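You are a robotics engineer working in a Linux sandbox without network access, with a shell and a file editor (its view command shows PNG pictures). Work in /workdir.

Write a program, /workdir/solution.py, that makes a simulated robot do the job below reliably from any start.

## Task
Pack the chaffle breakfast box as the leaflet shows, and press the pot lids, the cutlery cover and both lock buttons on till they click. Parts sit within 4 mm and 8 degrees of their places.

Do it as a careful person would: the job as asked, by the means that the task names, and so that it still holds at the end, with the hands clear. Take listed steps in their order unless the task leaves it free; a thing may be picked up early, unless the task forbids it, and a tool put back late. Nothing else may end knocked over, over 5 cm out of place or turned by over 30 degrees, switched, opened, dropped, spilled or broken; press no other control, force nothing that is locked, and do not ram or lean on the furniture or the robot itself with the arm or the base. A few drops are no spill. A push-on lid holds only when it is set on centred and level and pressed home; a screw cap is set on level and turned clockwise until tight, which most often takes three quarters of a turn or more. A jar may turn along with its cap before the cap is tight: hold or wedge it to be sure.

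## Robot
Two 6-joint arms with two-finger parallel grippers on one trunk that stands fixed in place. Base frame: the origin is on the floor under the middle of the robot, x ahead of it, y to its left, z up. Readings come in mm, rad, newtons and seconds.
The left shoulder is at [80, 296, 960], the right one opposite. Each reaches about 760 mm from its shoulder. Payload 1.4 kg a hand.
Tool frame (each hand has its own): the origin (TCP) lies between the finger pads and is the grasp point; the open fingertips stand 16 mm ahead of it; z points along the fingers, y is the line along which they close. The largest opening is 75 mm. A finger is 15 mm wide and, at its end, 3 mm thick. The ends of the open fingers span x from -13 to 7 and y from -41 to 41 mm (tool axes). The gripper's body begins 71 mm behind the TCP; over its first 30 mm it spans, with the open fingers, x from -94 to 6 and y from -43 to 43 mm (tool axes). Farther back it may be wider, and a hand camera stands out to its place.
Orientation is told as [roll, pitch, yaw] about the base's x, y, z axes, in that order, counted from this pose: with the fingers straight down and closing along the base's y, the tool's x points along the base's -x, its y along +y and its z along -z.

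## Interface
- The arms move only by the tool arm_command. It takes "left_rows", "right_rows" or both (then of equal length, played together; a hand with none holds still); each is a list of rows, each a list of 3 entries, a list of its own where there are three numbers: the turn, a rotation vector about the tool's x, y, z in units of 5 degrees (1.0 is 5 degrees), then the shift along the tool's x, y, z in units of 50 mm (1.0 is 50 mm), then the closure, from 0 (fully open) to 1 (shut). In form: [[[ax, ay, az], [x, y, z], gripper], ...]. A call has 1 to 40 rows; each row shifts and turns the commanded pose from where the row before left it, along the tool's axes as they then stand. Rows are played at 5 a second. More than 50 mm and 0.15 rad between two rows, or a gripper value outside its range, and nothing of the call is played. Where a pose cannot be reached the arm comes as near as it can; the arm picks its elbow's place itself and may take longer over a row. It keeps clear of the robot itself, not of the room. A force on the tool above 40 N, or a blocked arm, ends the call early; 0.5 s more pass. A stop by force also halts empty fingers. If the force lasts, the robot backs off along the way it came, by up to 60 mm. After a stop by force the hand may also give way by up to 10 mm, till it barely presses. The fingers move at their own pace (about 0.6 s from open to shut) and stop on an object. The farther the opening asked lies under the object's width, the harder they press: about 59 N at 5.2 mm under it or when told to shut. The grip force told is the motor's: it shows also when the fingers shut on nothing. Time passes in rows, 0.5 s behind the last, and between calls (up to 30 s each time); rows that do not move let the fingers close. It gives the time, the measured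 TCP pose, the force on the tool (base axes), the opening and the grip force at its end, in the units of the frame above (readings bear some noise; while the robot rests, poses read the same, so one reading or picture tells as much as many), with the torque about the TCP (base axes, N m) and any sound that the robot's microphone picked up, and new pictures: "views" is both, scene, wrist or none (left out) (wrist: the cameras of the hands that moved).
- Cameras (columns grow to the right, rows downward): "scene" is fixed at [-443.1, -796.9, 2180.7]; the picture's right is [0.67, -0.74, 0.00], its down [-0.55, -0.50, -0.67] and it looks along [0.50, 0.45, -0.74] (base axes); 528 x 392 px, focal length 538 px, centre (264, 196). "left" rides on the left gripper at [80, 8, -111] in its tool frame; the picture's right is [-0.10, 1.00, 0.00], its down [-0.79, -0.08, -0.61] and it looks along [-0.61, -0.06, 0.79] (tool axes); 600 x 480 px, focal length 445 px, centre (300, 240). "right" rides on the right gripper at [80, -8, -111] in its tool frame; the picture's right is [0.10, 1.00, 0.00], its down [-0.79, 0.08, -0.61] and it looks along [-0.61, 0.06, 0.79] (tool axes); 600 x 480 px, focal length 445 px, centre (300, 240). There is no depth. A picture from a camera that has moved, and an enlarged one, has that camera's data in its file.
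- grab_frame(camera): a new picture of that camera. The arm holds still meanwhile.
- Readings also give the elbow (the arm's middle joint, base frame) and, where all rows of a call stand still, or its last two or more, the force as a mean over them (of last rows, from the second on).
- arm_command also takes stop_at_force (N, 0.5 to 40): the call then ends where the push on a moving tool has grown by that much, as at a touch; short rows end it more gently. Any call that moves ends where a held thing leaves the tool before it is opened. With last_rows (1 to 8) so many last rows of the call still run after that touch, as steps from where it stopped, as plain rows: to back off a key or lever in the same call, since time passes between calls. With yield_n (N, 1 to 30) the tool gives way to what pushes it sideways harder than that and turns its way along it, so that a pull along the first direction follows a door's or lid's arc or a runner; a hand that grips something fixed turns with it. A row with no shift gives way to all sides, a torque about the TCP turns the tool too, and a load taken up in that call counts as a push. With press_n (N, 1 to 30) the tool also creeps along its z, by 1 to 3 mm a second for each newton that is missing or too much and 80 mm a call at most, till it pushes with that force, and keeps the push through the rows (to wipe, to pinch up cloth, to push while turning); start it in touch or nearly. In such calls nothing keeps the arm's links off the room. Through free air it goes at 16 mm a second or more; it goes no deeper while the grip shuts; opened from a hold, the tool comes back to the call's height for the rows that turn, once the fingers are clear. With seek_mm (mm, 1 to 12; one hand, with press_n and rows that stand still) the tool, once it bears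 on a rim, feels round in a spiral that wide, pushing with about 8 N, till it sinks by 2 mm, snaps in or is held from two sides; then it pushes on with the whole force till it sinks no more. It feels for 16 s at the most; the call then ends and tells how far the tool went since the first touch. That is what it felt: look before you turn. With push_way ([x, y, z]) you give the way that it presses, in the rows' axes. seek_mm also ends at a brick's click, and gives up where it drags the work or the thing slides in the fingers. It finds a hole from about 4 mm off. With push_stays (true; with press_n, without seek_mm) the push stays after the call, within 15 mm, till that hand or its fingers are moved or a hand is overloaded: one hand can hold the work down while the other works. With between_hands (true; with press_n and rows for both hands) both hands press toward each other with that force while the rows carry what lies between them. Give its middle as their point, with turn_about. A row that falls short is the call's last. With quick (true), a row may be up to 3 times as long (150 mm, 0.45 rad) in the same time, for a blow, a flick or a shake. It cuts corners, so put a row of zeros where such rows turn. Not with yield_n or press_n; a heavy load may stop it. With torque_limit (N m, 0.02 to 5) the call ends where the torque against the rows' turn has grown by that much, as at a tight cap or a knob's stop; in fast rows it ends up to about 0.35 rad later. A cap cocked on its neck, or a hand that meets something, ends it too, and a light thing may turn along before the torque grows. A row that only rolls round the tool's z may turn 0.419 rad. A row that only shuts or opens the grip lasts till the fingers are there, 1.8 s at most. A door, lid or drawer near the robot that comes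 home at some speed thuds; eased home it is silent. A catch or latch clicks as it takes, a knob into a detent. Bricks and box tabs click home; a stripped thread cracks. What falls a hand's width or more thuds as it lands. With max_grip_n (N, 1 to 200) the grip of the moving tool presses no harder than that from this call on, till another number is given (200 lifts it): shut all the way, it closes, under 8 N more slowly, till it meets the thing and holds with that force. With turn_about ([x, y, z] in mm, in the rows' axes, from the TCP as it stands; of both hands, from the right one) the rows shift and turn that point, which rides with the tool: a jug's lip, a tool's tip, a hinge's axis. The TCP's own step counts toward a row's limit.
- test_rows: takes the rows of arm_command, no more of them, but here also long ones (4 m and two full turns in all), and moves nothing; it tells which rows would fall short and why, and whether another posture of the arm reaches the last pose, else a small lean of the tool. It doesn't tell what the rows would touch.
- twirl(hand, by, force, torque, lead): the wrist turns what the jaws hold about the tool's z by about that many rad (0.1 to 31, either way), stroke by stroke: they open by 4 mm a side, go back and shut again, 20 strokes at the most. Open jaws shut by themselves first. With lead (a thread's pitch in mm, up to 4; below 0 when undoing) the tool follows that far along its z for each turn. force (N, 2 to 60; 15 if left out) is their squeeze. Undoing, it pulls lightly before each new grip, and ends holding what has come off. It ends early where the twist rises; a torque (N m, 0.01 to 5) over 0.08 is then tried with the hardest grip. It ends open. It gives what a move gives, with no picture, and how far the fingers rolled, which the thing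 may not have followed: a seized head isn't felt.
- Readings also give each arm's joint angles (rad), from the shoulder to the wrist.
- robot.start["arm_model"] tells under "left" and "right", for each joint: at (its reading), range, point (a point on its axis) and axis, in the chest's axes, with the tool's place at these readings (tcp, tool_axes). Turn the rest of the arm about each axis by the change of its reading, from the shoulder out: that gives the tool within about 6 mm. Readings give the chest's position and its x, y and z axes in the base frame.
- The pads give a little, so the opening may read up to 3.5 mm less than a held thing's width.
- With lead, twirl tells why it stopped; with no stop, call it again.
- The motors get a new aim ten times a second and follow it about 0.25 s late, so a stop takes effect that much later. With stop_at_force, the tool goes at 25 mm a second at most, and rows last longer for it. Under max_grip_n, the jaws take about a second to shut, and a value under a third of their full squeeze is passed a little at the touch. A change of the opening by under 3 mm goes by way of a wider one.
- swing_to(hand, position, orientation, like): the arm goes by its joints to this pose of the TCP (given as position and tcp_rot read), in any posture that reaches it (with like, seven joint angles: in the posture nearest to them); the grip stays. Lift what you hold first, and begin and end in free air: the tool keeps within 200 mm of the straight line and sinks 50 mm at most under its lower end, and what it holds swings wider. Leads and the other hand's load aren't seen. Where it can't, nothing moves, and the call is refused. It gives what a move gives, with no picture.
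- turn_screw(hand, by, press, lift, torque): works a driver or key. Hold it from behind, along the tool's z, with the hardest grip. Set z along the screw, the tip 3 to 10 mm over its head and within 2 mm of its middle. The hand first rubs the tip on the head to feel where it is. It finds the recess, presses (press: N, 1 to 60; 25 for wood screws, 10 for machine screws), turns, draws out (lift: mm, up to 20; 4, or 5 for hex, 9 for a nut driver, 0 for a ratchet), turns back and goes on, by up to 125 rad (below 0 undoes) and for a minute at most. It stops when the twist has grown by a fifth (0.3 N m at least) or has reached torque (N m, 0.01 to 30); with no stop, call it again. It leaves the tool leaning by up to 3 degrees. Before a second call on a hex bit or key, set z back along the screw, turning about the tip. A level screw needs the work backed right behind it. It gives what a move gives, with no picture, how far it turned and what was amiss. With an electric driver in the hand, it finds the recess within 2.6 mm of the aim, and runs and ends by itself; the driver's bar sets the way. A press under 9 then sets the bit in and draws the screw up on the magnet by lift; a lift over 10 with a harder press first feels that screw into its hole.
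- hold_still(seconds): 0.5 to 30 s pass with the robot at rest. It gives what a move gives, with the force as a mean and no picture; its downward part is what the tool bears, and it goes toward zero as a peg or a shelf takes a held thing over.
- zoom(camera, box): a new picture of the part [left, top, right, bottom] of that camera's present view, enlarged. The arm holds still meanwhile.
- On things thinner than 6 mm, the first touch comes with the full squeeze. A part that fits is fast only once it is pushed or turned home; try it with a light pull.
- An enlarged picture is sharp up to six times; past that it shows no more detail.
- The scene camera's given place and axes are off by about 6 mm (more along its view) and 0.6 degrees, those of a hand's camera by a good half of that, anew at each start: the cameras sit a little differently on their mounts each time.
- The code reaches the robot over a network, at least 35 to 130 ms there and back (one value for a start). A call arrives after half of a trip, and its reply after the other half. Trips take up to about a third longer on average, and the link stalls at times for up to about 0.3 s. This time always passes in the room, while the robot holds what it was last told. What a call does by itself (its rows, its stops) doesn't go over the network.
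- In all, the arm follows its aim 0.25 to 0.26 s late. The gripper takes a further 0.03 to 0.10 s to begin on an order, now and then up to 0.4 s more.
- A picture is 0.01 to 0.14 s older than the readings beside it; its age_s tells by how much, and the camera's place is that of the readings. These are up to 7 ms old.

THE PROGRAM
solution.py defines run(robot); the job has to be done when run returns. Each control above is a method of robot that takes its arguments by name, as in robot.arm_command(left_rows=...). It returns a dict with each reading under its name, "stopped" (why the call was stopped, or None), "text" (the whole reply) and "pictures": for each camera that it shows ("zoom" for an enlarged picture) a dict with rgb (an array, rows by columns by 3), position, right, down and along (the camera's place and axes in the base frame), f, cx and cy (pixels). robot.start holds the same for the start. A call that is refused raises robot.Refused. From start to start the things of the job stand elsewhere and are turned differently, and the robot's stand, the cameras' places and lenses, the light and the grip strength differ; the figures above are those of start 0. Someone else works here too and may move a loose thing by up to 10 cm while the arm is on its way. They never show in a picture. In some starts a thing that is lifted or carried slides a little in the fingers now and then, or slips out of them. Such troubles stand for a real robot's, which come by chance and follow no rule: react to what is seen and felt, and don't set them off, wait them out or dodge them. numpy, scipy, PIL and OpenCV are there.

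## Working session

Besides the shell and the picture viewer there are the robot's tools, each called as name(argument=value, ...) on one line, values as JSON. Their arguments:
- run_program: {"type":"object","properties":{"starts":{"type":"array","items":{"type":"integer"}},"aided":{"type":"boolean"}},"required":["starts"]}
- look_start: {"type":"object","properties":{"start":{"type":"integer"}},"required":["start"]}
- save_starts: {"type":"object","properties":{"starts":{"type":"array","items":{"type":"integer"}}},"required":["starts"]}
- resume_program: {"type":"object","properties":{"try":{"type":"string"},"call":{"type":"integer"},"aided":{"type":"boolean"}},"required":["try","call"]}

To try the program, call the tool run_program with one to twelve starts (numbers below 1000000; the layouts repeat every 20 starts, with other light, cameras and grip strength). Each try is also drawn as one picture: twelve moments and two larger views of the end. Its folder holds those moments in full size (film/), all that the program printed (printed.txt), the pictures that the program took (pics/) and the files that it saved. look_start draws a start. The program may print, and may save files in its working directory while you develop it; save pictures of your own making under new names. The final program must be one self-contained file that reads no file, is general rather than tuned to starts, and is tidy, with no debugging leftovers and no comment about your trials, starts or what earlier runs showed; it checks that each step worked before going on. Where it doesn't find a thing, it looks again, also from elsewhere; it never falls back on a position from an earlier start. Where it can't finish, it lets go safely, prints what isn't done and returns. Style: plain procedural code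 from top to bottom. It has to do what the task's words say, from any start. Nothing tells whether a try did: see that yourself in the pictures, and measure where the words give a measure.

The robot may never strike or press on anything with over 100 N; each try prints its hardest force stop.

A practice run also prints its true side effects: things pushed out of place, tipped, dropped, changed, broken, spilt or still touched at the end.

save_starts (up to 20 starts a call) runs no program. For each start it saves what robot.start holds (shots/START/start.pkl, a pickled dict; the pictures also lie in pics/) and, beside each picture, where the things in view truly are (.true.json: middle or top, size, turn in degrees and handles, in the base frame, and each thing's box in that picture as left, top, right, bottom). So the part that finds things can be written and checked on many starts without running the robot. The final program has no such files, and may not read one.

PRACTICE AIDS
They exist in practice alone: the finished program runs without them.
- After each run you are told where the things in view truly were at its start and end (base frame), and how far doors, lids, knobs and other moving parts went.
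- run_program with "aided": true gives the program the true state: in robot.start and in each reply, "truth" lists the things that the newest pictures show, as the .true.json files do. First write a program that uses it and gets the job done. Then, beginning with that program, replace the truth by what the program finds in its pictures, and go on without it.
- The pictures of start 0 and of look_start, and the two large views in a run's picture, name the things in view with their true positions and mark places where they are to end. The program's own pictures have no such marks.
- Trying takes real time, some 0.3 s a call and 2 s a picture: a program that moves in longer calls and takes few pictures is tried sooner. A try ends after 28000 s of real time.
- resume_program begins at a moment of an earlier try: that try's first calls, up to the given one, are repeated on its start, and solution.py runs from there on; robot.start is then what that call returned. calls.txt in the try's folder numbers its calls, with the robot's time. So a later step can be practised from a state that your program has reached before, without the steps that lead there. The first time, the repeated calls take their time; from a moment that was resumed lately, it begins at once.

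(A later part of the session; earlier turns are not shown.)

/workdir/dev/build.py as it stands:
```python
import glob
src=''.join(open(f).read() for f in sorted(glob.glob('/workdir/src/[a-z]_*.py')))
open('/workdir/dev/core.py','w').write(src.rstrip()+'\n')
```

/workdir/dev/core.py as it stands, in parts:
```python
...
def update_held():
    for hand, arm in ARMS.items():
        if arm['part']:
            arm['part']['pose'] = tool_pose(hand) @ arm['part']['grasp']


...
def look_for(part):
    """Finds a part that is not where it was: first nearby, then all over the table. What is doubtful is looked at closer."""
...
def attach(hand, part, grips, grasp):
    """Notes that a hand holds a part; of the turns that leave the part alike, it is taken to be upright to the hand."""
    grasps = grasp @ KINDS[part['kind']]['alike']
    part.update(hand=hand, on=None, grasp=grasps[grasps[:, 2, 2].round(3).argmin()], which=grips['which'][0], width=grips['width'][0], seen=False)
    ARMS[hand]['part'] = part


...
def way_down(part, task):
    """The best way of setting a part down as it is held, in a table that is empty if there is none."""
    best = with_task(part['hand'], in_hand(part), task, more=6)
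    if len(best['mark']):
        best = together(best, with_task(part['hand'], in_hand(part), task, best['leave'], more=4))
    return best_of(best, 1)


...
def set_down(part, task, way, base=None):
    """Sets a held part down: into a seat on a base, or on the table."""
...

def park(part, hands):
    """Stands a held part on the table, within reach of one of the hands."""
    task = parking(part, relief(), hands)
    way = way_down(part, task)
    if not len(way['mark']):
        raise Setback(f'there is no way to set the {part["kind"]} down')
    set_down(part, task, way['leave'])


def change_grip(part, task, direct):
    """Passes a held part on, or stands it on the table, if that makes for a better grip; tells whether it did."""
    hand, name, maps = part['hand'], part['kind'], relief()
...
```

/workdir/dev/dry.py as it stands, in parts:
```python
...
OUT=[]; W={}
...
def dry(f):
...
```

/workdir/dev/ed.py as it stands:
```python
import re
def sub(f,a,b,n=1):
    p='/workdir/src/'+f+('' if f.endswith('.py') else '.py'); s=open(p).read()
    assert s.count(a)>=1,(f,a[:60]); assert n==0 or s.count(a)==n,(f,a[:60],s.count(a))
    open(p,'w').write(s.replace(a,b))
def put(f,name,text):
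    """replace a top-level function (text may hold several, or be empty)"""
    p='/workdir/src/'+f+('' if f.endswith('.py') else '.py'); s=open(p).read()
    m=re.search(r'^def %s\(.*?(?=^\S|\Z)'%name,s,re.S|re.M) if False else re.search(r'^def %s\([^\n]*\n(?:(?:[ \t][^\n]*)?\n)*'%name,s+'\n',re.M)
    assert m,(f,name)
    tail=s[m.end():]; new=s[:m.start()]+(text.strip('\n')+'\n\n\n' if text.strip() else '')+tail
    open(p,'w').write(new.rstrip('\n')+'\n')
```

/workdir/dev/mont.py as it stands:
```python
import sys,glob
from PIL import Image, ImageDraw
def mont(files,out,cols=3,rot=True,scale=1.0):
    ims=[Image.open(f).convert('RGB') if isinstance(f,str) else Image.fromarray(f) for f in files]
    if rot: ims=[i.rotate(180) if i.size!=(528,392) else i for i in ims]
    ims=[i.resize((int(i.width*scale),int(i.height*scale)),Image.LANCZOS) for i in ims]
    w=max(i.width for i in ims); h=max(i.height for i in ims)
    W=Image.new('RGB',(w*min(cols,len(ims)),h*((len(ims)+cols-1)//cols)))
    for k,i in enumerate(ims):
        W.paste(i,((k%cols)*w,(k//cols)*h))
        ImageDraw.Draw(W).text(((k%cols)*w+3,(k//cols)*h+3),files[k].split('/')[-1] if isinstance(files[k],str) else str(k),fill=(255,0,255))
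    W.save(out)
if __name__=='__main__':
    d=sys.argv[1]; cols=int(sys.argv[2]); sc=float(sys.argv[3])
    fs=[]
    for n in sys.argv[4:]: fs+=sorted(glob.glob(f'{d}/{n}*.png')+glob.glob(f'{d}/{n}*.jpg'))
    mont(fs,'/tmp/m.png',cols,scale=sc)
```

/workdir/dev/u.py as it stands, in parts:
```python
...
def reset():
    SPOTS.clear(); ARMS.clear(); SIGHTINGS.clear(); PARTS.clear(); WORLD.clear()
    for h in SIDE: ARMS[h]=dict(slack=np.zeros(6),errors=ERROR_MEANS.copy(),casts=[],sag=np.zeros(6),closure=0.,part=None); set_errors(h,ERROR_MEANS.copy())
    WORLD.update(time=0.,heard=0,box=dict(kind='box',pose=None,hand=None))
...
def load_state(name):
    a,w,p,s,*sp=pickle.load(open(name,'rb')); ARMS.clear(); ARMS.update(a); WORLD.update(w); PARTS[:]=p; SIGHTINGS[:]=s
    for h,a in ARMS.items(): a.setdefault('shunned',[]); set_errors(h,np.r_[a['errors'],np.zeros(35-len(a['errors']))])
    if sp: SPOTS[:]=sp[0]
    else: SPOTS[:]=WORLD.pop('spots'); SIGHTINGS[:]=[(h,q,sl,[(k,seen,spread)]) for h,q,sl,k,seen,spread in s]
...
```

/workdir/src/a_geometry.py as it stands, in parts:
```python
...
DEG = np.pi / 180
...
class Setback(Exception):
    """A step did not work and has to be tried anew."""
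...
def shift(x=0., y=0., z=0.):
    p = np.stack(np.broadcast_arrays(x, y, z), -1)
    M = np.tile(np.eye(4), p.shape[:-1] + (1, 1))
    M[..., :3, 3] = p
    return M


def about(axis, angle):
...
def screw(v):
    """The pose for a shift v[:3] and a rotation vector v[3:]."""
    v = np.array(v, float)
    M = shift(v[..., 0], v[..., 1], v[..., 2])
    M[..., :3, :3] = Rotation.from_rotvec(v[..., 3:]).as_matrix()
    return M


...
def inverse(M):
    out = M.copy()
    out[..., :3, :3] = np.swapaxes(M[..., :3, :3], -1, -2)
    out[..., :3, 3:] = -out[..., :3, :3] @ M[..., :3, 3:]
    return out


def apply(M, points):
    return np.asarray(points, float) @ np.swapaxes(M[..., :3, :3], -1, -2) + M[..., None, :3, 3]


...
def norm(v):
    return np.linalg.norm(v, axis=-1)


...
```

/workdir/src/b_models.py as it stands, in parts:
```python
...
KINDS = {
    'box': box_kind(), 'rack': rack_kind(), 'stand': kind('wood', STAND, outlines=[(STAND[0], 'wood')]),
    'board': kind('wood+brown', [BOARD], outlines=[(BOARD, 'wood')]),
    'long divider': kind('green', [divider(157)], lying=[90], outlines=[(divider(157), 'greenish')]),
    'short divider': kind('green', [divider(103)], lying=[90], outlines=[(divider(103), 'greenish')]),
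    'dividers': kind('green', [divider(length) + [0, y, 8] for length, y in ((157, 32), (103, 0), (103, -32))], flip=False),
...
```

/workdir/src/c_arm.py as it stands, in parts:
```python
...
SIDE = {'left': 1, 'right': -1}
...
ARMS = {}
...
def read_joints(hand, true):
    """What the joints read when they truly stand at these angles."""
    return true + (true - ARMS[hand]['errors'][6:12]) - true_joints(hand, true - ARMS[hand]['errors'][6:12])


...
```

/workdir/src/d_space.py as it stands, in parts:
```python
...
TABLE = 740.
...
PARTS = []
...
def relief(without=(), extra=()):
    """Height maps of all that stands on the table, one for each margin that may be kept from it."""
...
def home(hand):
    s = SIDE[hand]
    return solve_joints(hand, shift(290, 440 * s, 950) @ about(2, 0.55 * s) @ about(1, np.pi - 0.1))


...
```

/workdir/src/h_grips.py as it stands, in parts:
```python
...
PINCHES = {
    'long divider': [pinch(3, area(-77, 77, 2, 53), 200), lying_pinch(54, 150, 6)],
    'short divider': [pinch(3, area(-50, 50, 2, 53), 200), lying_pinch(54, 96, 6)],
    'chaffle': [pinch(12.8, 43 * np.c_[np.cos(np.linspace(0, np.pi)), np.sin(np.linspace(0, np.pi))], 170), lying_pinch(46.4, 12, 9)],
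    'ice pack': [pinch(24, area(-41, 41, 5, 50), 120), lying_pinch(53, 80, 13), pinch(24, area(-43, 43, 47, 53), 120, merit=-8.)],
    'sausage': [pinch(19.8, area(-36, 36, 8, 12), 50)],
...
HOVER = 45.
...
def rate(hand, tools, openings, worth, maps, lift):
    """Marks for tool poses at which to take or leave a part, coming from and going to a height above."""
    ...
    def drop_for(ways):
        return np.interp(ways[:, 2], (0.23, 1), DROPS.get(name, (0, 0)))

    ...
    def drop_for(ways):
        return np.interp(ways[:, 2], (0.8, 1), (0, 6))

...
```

```bash
cd /workdir; cat src/h_grips.py
```

```text
# ---------------------------------------------------------------- choosing grips

PAD = np.array([(x, 0, z) for z in np.arange(14, -11, -2.5) for x in np.arange(3, max(-13, 0.92 * z - 19), -2.5)])
FACE_CENTRE = np.array([100, 70])


def pinch(width, corners, enough, frame=np.eye(4), merit=0.):
    """Two opposite faces of a part, across the y of a frame; enough is the area (mm2) that holds well."""
    face = np.zeros(2 * FACE_CENTRE[::-1], np.float32)
    cv2.fillConvexPoly(face, cv2.convexHull(np.round(corners + FACE_CENTRE).astype(np.int32)), 1)
    return dict(width=width, face=cv2.blur(face, (3, 3)), points=cv2.findNonZero(face)[:, 0] - FACE_CENTRE,
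                enough=enough, frame=frame, merit=merit)


def area(x0, x1, z0, z1):
    return block(x0, x1, 0, 0, z0, z1)[:, ::2]


def lying_pinch(height, length, thick):
    """Across the height of a plate that has fallen over."""
    return pinch(height, area(-length / 2, length / 2, -thick / 2, thick / 2), 10 * thick, shift(z=height / 2) @ about(0, np.pi / 2), -1.)


PINCHES = {
    'long divider': [pinch(3, area(-77, 77, 2, 53), 200), lying_pinch(54, 150, 6)],
    'short divider': [pinch(3, area(-50, 50, 2, 53), 200), lying_pinch(54, 96, 6)],
    'chaffle': [pinch(12.8, 43 * np.c_[np.cos(np.linspace(0, np.pi)), np.sin(np.linspace(0, np.pi))], 170), lying_pinch(46.4, 12, 9)],
    'ice pack': [pinch(24, area(-41, 41, 5, 50), 120), lying_pinch(53, 80, 13), pinch(24, area(-43, 43, 47, 53), 120, merit=-8.)],
    'sausage': [pinch(19.8, area(-36, 36, 8, 12), 50)],
    'syrup pot': [pinch(38.2, area(-2, 2, 1, 37), 70)], 'cheese pot': [pinch(38.2, area(-2, 2, 1, 37), 70)],
    'pot lid': [pinch(45.2, area(-2, 2, 1, 9), 32)], 'button': [pinch(20, area(-2, 2, 1, 12), 42)],
    'fork': [pinch(10.8, area(-65, 18, 2, 8), 50)], 'spoon': [pinch(10.8, area(-65, 18, 2, 8), 50)],
    'cover': [pinch(57.2, area(-78, 78, 1, 11), 90)],
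    'lid': [pinch(49.6, area(-75, 75, 5, 16), 100)] + [pinch(2.6, area(-40, 40, 5, 16), 100, shift(y=y), -2.) for y in (-23.5, 23.5)],
    'box': [pinch(9.5, area(-4.7, 4.7, 25, 54), 130, shift(y=s * 78.1)) for s in (1, -1)]
    + [pinch(2.5, area(30 * e, 95 * e, 30, 61), 220, shift(y=s * 81.5)) for s in (1, -1) for e in (1, -1)]}
SLANTED = {'long divider': 1., 'short divider': 1., 'chaffle': 1.2, 'ice pack': 1.2, 'sausage': 0.8,
           'lid': 0.3, 'cover': 0.15, 'fork': 0.4, 'spoon': 0.4}
DROPS = {'sausage': (0, 8), 'ice pack': (0, 26), 'fork': (6, 11), 'spoon': (6, 11), 'chaffle': (0, 8)}
RELEASE = {'fork': 3, 'spoon': 3}
LEVEL_MERIT = np.array([-np.inf, 0, 1.4, 2.3, 2.8, 3.])
HOVER = 45.


def shape_grips(name, which, tools):
    """Centres tool poses, in the part's frame, between the faces of their pinches and tells how well they hold.

    A tool may come at a slant; 'grip' is its pose once the part has turned into the fingers.
    A grip is 'sound' if the part may be lifted with it.
    """
    count = len(tools)
    out = dict(which=which, tool=tools.copy(), grip=tools.copy(), sound=np.zeros(count, bool),
               span=np.zeros(count), width=np.zeros(count), mark=np.zeros(count))
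    for k, faces in enumerate(PINCHES[name]):
        these = which == k
        local = inverse(faces['frame']) @ tools[these]
        pads, sign = apply(local, PAD), np.sign(local[:, 1, 1])
        across = local[:, :3, 1] * sign[:, None]
        reaches, areas, middle = [], [], 0
        for s in (1, -1):
            way = (s * faces['width'] / 2 - pads[..., 1]) / across[:, 1:2]
            hits = pads[..., ::2] + way[..., None] * across[:, None, ::2]
            touch = lookup(faces['face'], hits + FACE_CENTRE)
            reaches.append(np.where(touch > 0.3, s * way, -200).max(1, initial=-200))
            areas.append(touch.sum(1) * 6.25)
            middle = middle + (touch * hits[..., 0]).sum(1) / (2 * touch.sum(1) + 1e-6)
        local[:, :3, 3] += across * (reaches[0] - reaches[1])[:, None] / 2
        slant, hold = np.arccos(np.minimum(across[:, 1], 1)), np.minimum(*areas) / faces['enough']
        square = screw(np.c_[0 * across, unit(np.cross(across, [0, 1, 0])) * slant[:, None]]) @ local
        square[:, :3, 3] = local[:, :3, 3] * [1, 0, 1]
        lever = abs(middle - apply(inverse(faces['frame']), [KINDS[name]['middle']])[0, 0])
        out['tool'][these], out['grip'][these] = faces['frame'] @ local, faces['frame'] @ square
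        out['span'][these], out['width'][these] = sum(reaches), faces['width']
        out['sound'][these] = (hold > 0.6) & (slant < (0.08 if 'divider' in name else 0.22))
        out['mark'][these] = np.where((hold > 0.25) & (slant < SLANTED.get(name, 0) + 0.01),
                                      faces['merit'] + 4 * np.minimum(hold, 1) - lever / 30 - 3 * slant, -np.inf)
    return out


def some_of(table, rows):
    return {key: column[rows] for key, column in table.items()}


def together(*tables):
    return {key: np.concatenate([table[key] for table in tables]) for key in tables[0]}


def best_of(table, count=None):
    order = np.argsort(-table['mark'])
    return some_of(table, order[np.isfinite(table['mark'][order])][:count])


def spots_on(name, which):
    """Poses on the upper faces of pinches."""
    spots = np.zeros((len(which), 4, 4))
    for k, faces in enumerate(PINCHES[name]):
        x, z = faces['points'][RANDOM.integers(len(faces['points']), size=(2, (which == k).sum()))].T
        spots[which == k] = faces['frame'] @ shift(x[:, 0], 0, z.max(1))
    return spots


def pad_spots(count):
    return shift(*-PAD[RANDOM.integers(len(PAD) // 2, size=count)].T)


def square_grips(name, count):
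    """Grips that come square to the faces."""
    which = RANDOM.integers(len(PINCHES[name]), size=count)
    turns = about(1, np.pi + RANDOM.uniform(-1.3, 1.3, count) * RANDOM.choice([0.3, 1], count)) @ about(2, RANDOM.choice([0, np.pi], count))
    return shape_grips(name, which, spots_on(name, which) @ turns @ pad_spots(count))


def slanting_grips(hand, part, count=20000):
    """Grips that come from where the arm can reach."""
    name, away, batches = part['kind'], (centre_of(part) - shoulder(hand))[:2], []
    least = np.arcsin(np.clip((norm(away) - 600) / 240, 0, 0.75))
    while len(batches) < 15 and sum(np.isfinite(batch['mark']).sum() for batch in batches) < 1500:
        which = RANDOM.integers(len(PINCHES[name]), size=count)
        yaw, lean, roll = RANDOM.uniform([-1.3, least, -2.1], [1.3, 1.3, 2.1], (count, 3)).T
        yaw = np.arctan2(away[1], away[0]) + yaw * RANDOM.choice([0.4, 1], count)
        tools, spots = about(2, yaw) @ about(1, -lean) @ about(2, roll) @ about(1, np.pi), part['pose'] @ spots_on(name, which)
        tools[:, :3, 3] = spots[:, :3, 3]
        good = np.flatnonzero(abs((tools[:, :3, 1] * spots[:, :3, 1]).sum(1)) > np.cos(SLANTED[name]))
        tools, which = tools[good] @ pad_spots(len(good)), which[good]
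        good = np.flatnonzero(tools[:, 2, 3] + (tools[:, 2, :3] @ np.vstack(BODY + CAMERA).T).min(1) > TABLE + 2)
        good = good[comfort(hand, tools[good]) > 0][:3000]
        batches.append(shape_grips(name, which[good], inverse(part['pose']) @ tools[good]))
    return together(*batches)


def comfort(hand, tools, q=None):
    """How easily the arm takes tool poses: 1 with room to spare, below 0 where it cannot."""
    q = solve_joints(hand, tools) if q is None else q
    reach = 516 * (np.cos(0.115) - np.cos((np.nan_to_num(q[..., 2]) - 0.24) / 2))
    return np.minimum(np.minimum(joint_room(hand, q) / 0.15, reach / 20), 1)


def rate(hand, tools, openings, worth, maps, lift):
    """Marks for tool poses at which to take or leave a part, coming from and going to a height above."""
    shape = tools.shape[:-2]
    tools, openings, worth = tools.reshape(-1, 4, 4), np.broadcast_to(openings, shape).ravel(), np.broadcast_to(worth, shape).ravel()
    marks, worth = np.full(len(tools), -np.inf), worth - np.arccos(np.clip(-tools[:, 2, 2], -1, 1)) ** 2
    some = np.flatnonzero(np.isfinite(worth) & (tools[:, 2, 2] < -0.25))
    for height in (lift, 0):
        q = solve_joints(hand, shift(z=height) @ tools[some])
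        ease = comfort(hand, None, q)
        worth[some] += ease
        some, q = some[ease > 0.1], q[ease > 0.1]
    marks[some] = worth[some] + LEVEL_MERIT[clearance(tools[some], openings[some], maps)] - 0.12 * abs(q - true_joints(hand))[:, 5]
    cramped = (norm((tools[some, :3, 3] - shoulder(hand))[:, :2]) < 370) | (tools[some, 0] @ [86, 0, -120, 1] < 215) | (tools[some, 0, 3] < 290)
    cramped &= np.isfinite(marks[some])
    marks[some[cramped][body_gap(hand, q[cramped]) < 0]] = -np.inf
    for tool in ARMS[hand]['shunned']:
        marks[some] -= 2 * np.exp(-(norm(tools[some, :2, 3] - tool[:2, 3]) / 40) ** 2 - ((tools[some, :3, :3] - tool[:3, :3]) ** 2).sum((1, 2)) / 0.3)
    return marks.reshape(shape)


def spin_of(name, numbers):
    """Turns about a part's spin axis, chosen by numbers from 0 to 1."""
    shape = KINDS[name]
    angles = {2: 2 * np.pi * numbers, 0: 0.7 * (2 * numbers - 1) * abs(2 * numbers - 1), None: 0 * numbers}[shape['spin']]
    return shift(*shape['middle']) @ about(shape['spin'] or 0, angles) @ shift(*-shape['middle'])


def taking(part, maps):
    """The task of picking a part up. A way of doing it: the spin of the grip about the part, and the opening."""
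    name, spares = part['kind'], (5, 7) if part.get('on') is WORLD['box'] else (7, 29)

    def tools_for(grips, ways):
        return (part['pose'] @ spin_of(name, ways[:, 0]) @ grips['tool'][:, None],
                np.minimum(grips['span'][:, None] + np.interp(ways[:, 1], (0, 1), spares), FULL_OPENING))

    def judge(hand, grips, ways):
        tools, openings = tools_for(grips, ways)
        tipping = abs((part['pose'] @ (grips['tool'] - grips['grip']))[:, 2, 1:2])
        return rate(hand, tools, openings, -(6 if 'divider' in name else 0 if name == 'sausage' else 3) * tipping - openings / 60, maps, HOVER)
    return dict(key='take', judge=judge, tools=tools_for, size=2, count=4 if KINDS[name]['spin'] is None else 40)


def seating(part, seat, maps):
    """The task of setting a part into its seat. A way of doing it: its spin, its end for end, the height to let go from."""
    name, lift = part['kind'], max(25., TABLE + RIM + 14 - seat[2, 3])

    def drop_for(ways):
        return np.interp(ways[:, 2], (0.23, 1), DROPS.get(name, (0, 0)))

    def poses_for(ways):
        return seat @ about(2, np.pi * (ways[:, 1] > 0.5) * KINDS[name]['flip']) @ spin_of(name, ways[:, 0])

    def judge(hand, grips, ways):
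        tools = shift(z=drop_for(ways)) @ poses_for(ways) @ grips['grip'][:, None]
        worth = -0.15 * drop_for(ways) - 3 * (ways[:, 1] > 0.5) * (name == 'lid')
        return rate(hand, tools, grips['width'][:, None] + (0 if name in RELEASE else 4), worth, maps, lift)
    return dict(key='leave', judge=judge, drop=drop_for, poses=poses_for, size=3, lift=lift,
                count=40 if KINDS[name]['spin'] is not None else 12 if name in DROPS else 4)


def parking(part, maps, hands, reserved=()):
    """The task of standing a part on a free spot within reach of one of the hands. A way of doing it: turn, place, height to let go from."""
    shape, here = KINDS[part['kind']], centre_of(part)[:2]
    taken = np.where(WORLD['table'], maps[0], 2 * TABLE)
    stamp(taken, reserved)
    room = cv2.distanceTransform((taken < TABLE + 2).astype(np.uint8), cv2.DIST_L2, 3)
    spots = np.argwhere(room[::5, ::5] > 16 + shape['size'][1] / 2) * 5 + ORIGIN
    spots = spots[np.argsort(np.min([np.maximum(norm(spots - shoulder(h)[:2]), 480) for h in hands], 0) + norm(spots - here) / 5)[:2500]]

    def drop_for(ways):
        return np.interp(ways[:, 2], (0.8, 1), (0, 6))

    def poses_for(ways):
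        x, y = spots[(ways[:, 1] % 1 * len(spots)).astype(int)].T
        return shift(x, y, TABLE) @ about(2, 2 * np.pi * ways[:, 0])

    def judge(hand, grips, ways):
        poses = poses_for(ways)
        free = room[cells(apply(poses, shape['cloud']))].min(1)
        far = np.min([norm(poses[:, :2, 3] - shoulder(h)[:2]) for h in hands], 0)
        worth = np.where(free > 14, np.minimum(free, 35) / 12 - 3, -np.inf) - np.maximum(far - 480, 0) / 30 - norm(poses[:, :2, 3] - here) / 400
        tools = shift(z=drop_for(ways)) @ poses @ grips['grip'][:, None]
        return rate(hand, tools, grips['width'][:, None] + 10, worth - 1.5 * drop_for(ways), maps, HOVER)
    return dict(key='leave', judge=judge, drop=drop_for, poses=poses_for, size=3, lift=HOVER, count=280)


def with_task(hand, grips, task, known=None, more=1):
    """The grips that serve for a task as well, each with its best way of doing it; known ways are varied."""
    count = task['count'] * more
    ways = (RANDOM.permuted(np.indices((count, task['size']))[0], axis=0) + RANDOM.random((count, task['size']))) / count
    if known is not None:
        picked = known[RANDOM.integers(len(known), size=count // 3)]
        ways = np.vstack([known[:2], picked + RANDOM.normal(size=picked.shape) * RANDOM.choice([0.015, 0.1], picked.shape), ways[:count // 4 + 1]])
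    marks = task['judge'](hand, grips, ways)
    return best_of({**grips, 'mark': grips['mark'] + marks.max(1), task['key']: ways[marks.argmax(1)]})


def improved(hand, name, grips, tasks, rounds=3):
    """Of the grips and of variations of the best, those that serve for all the tasks, the best first."""
    grips = best_of(grips)
    for task in tasks:
        grips = with_task(hand, grips, task)
    for turn in range(rounds if len(grips['mark']) else 0):
        parents = some_of(grips, (RANDOM.random(200) ** 2 * min(len(grips['mark']), 16)).astype(int))
        slanting = abs(parents['tool'] - parents['grip']).max((1, 2)) > 0.005
        moves = RANDOM.normal(size=(200, 6)) * [5, 0, 3, 0.1, 0.16, 0.1] * RANDOM.choice([0.25, 1], (200, 1)) * 0.8 ** turn
        moves[~slanting, 3::2] = 0
        children = shape_grips(name, parents['which'], parents['tool'] @ screw(moves))
        children = best_of(some_of(children, children['sound'] >= parents['sound']))
        for task in tasks:
            children = with_task(hand, children, task, grips[task['key']][:8])
        grips = best_of(together(grips, children))
    return grips


def top_mark(grips):
    return grips['mark'].max(initial=-np.inf)


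def sound_first(grips):
    return some_of(grips, grips['sound']) if grips['sound'].any() else grips


def picks(hand, part, maps):
    """The ways for a hand to get hold of a part, the best first; only the sound ones if there are any."""
    name, task = part['kind'], taking(part, maps)
    grips = sound_first(improved(hand, name, square_grips(name, 300 if KINDS[name]['spin'] is not None else 1500), [task]))
    if name in SLANTED and not (top_mark(grips) > 7 and grips['sound'][0]):
        grips = best_of(together(grips, improved(hand, name, slanting_grips(hand, part), [task], rounds=8)))
    return sound_first(grips)


def leavings(hand, name, task):
    """The grips with which a hand can set a part down, the best first."""
    return sound_first(improved(hand, name, square_grips(name, 20000 // max(task['count'], 25)), [task], rounds=2))


# ---------------------------------------------------------------- passing a part from hand to hand

HAND_BALLS = np.array([(x, s * y, z, r, s) for s in (1, -1) for x, y, z, r in
                       ((-2, 1, 10, 7), (-7, 2, -1, 11), (-13, 4, -17, 18), (-12, 8, -42, 19), (-40, 8, -48, 22))]
                      + [(x, y, -82, 42, 0) for x in (-22, -66) for y in (-31, 31)]
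                      + [(-44, 0, -130, 36, 0), (-44, 0, -175, 40, 0), (86, 0, -120, 27, 0), (35, 0, -120, 22, 0)], float)


def hand_balls(tools, openings):
    return apply(tools, HAND_BALLS[:, :3] + np.multiply.outer(openings, HAND_BALLS[:, 4:] * [0, 0.5, 0]))


def backing(name, tool):
    """How far back along its fingers a hand must go from a grip for them to be clear of the part."""
    return FINGERTIP + 6 - apply(inverse(tool), KINDS[name]['hull'])[..., 2].min(-1)


def varied(grips, count):
    """The best grips, leaving out those that are much like a better one."""
    for step in (5, 7, 10, 14, 20):
        keys = np.c_[grips['which'], grips['grip'][:, :3, 3] / step, grips['grip'][:, :3, 2] * 28 / step, grips['grip'][:, :3, 1]].round()
        rows = np.sort(np.unique(keys, axis=0, return_index=True)[1])
        if len(rows) < 1.5 * count:
            break
    return some_of(grips, rows[:count])


def plan_handover(hand, name, given, taken, maps):
    """The best pair of grips for giving and for taking a part, with the part's pose in the air; None if there is none."""
    given, other, shape = varied(given, 50), OTHER[hand], KINDS[name]
    taken = varied(taken, 4000 // (len(given['mark']) + 4))
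    turns = shape['alike'][::9 if shape['spin'] is not None else 1]
    taken = together(*[{**taken, 'grip': turn @ taken['grip']} for turn in turns])
    radii, giver, gaps = HAND_BALLS[:, 3], hand_balls(given['grip'], given['width']).astype(np.float32), np.inf
    for back in (0, 25):
        taker = hand_balls(taken['grip'] @ shift(z=-back), taken['width'] + 18).astype(np.float32)
        gaps = np.minimum(gaps, [(norm(taker[:, :, None] - each) - radii[:, None] - radii).min((1, 2)) for each in giver])
        body = (norm(taker[:, 10:, None] - shape['cloud']) - radii[10:, None]).min((1, 2))
        gaps = np.where(body > 0, gaps, -1)
    marks = np.where(gaps > 3, given['mark'][:, None] + taken['mark'] + np.minimum(gaps, 12) / 6, -np.inf)
    for _ in range(12):
        i, j = np.unravel_index(marks.argmax(), marks.shape)
        if not np.isfinite(marks[i, j]):
            break
        poses = shift(*RANDOM.uniform([300, -160, TABLE + 110], [480, 160, TABLE + 240], (12000, 3)).T)
        poses[:, :3, :3] = Rotation.from_quat(RANDOM.normal(size=(len(poses), 4))).as_matrix()
        ease = np.ones(len(poses))
        for h, tool, spare in ((hand, given['grip'][i], 5), (other, taken['grip'][j], 30)):
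            for back in (0, backing(name, tool) + spare):
                ease = np.minimum(ease, comfort(h, poses @ tool @ shift(z=-back)))
                poses, ease = poses[ease > 0.5], ease[ease > 0.5]
        q, other_q = solve_joints(hand, poses @ given['grip'][i]), solve_joints(other, poses @ taken['grip'][j])
        a, b = balls(hand, q), balls(other, other_q)
        apart = norm(a[:, :, None] - b[:, None]) - ARM_BALLS[:, 4:] - ARM_BALLS[:, 4]
        room = np.min([apart[:, :10].min((1, 2)), apart[:, :, :10].min((1, 2)), body_gap(hand, q) + 10, body_gap(other, other_q) + 10,
                       arm_gap(other, other_q, home(hand)) - 30, headroom(hand, q, maps), headroom(other, other_q, maps),
                       above(poses, shape['cloud'], maps[-1])], 0)
        if (room > 20).any():
            worth = np.where(room > 20, ease + np.minimum(room, 50) / 50 - (poses[:, 2, 3] - TABLE) / 150, -np.inf)
            return dict(given=some_of(given, [i]), taken=some_of(taken, [j]), pose=poses[worth.argmax()], mark=marks[i, j])
        marks -= 0.3 * np.outer(given['grip'][:, :3, 2] @ given['grip'][i, :3, 2] > 0.95, taken['grip'][:, :3, 2] @ taken['grip'][j, :3, 2] > 0.95)
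        marks[i, j] = -np.inf
    return None
```

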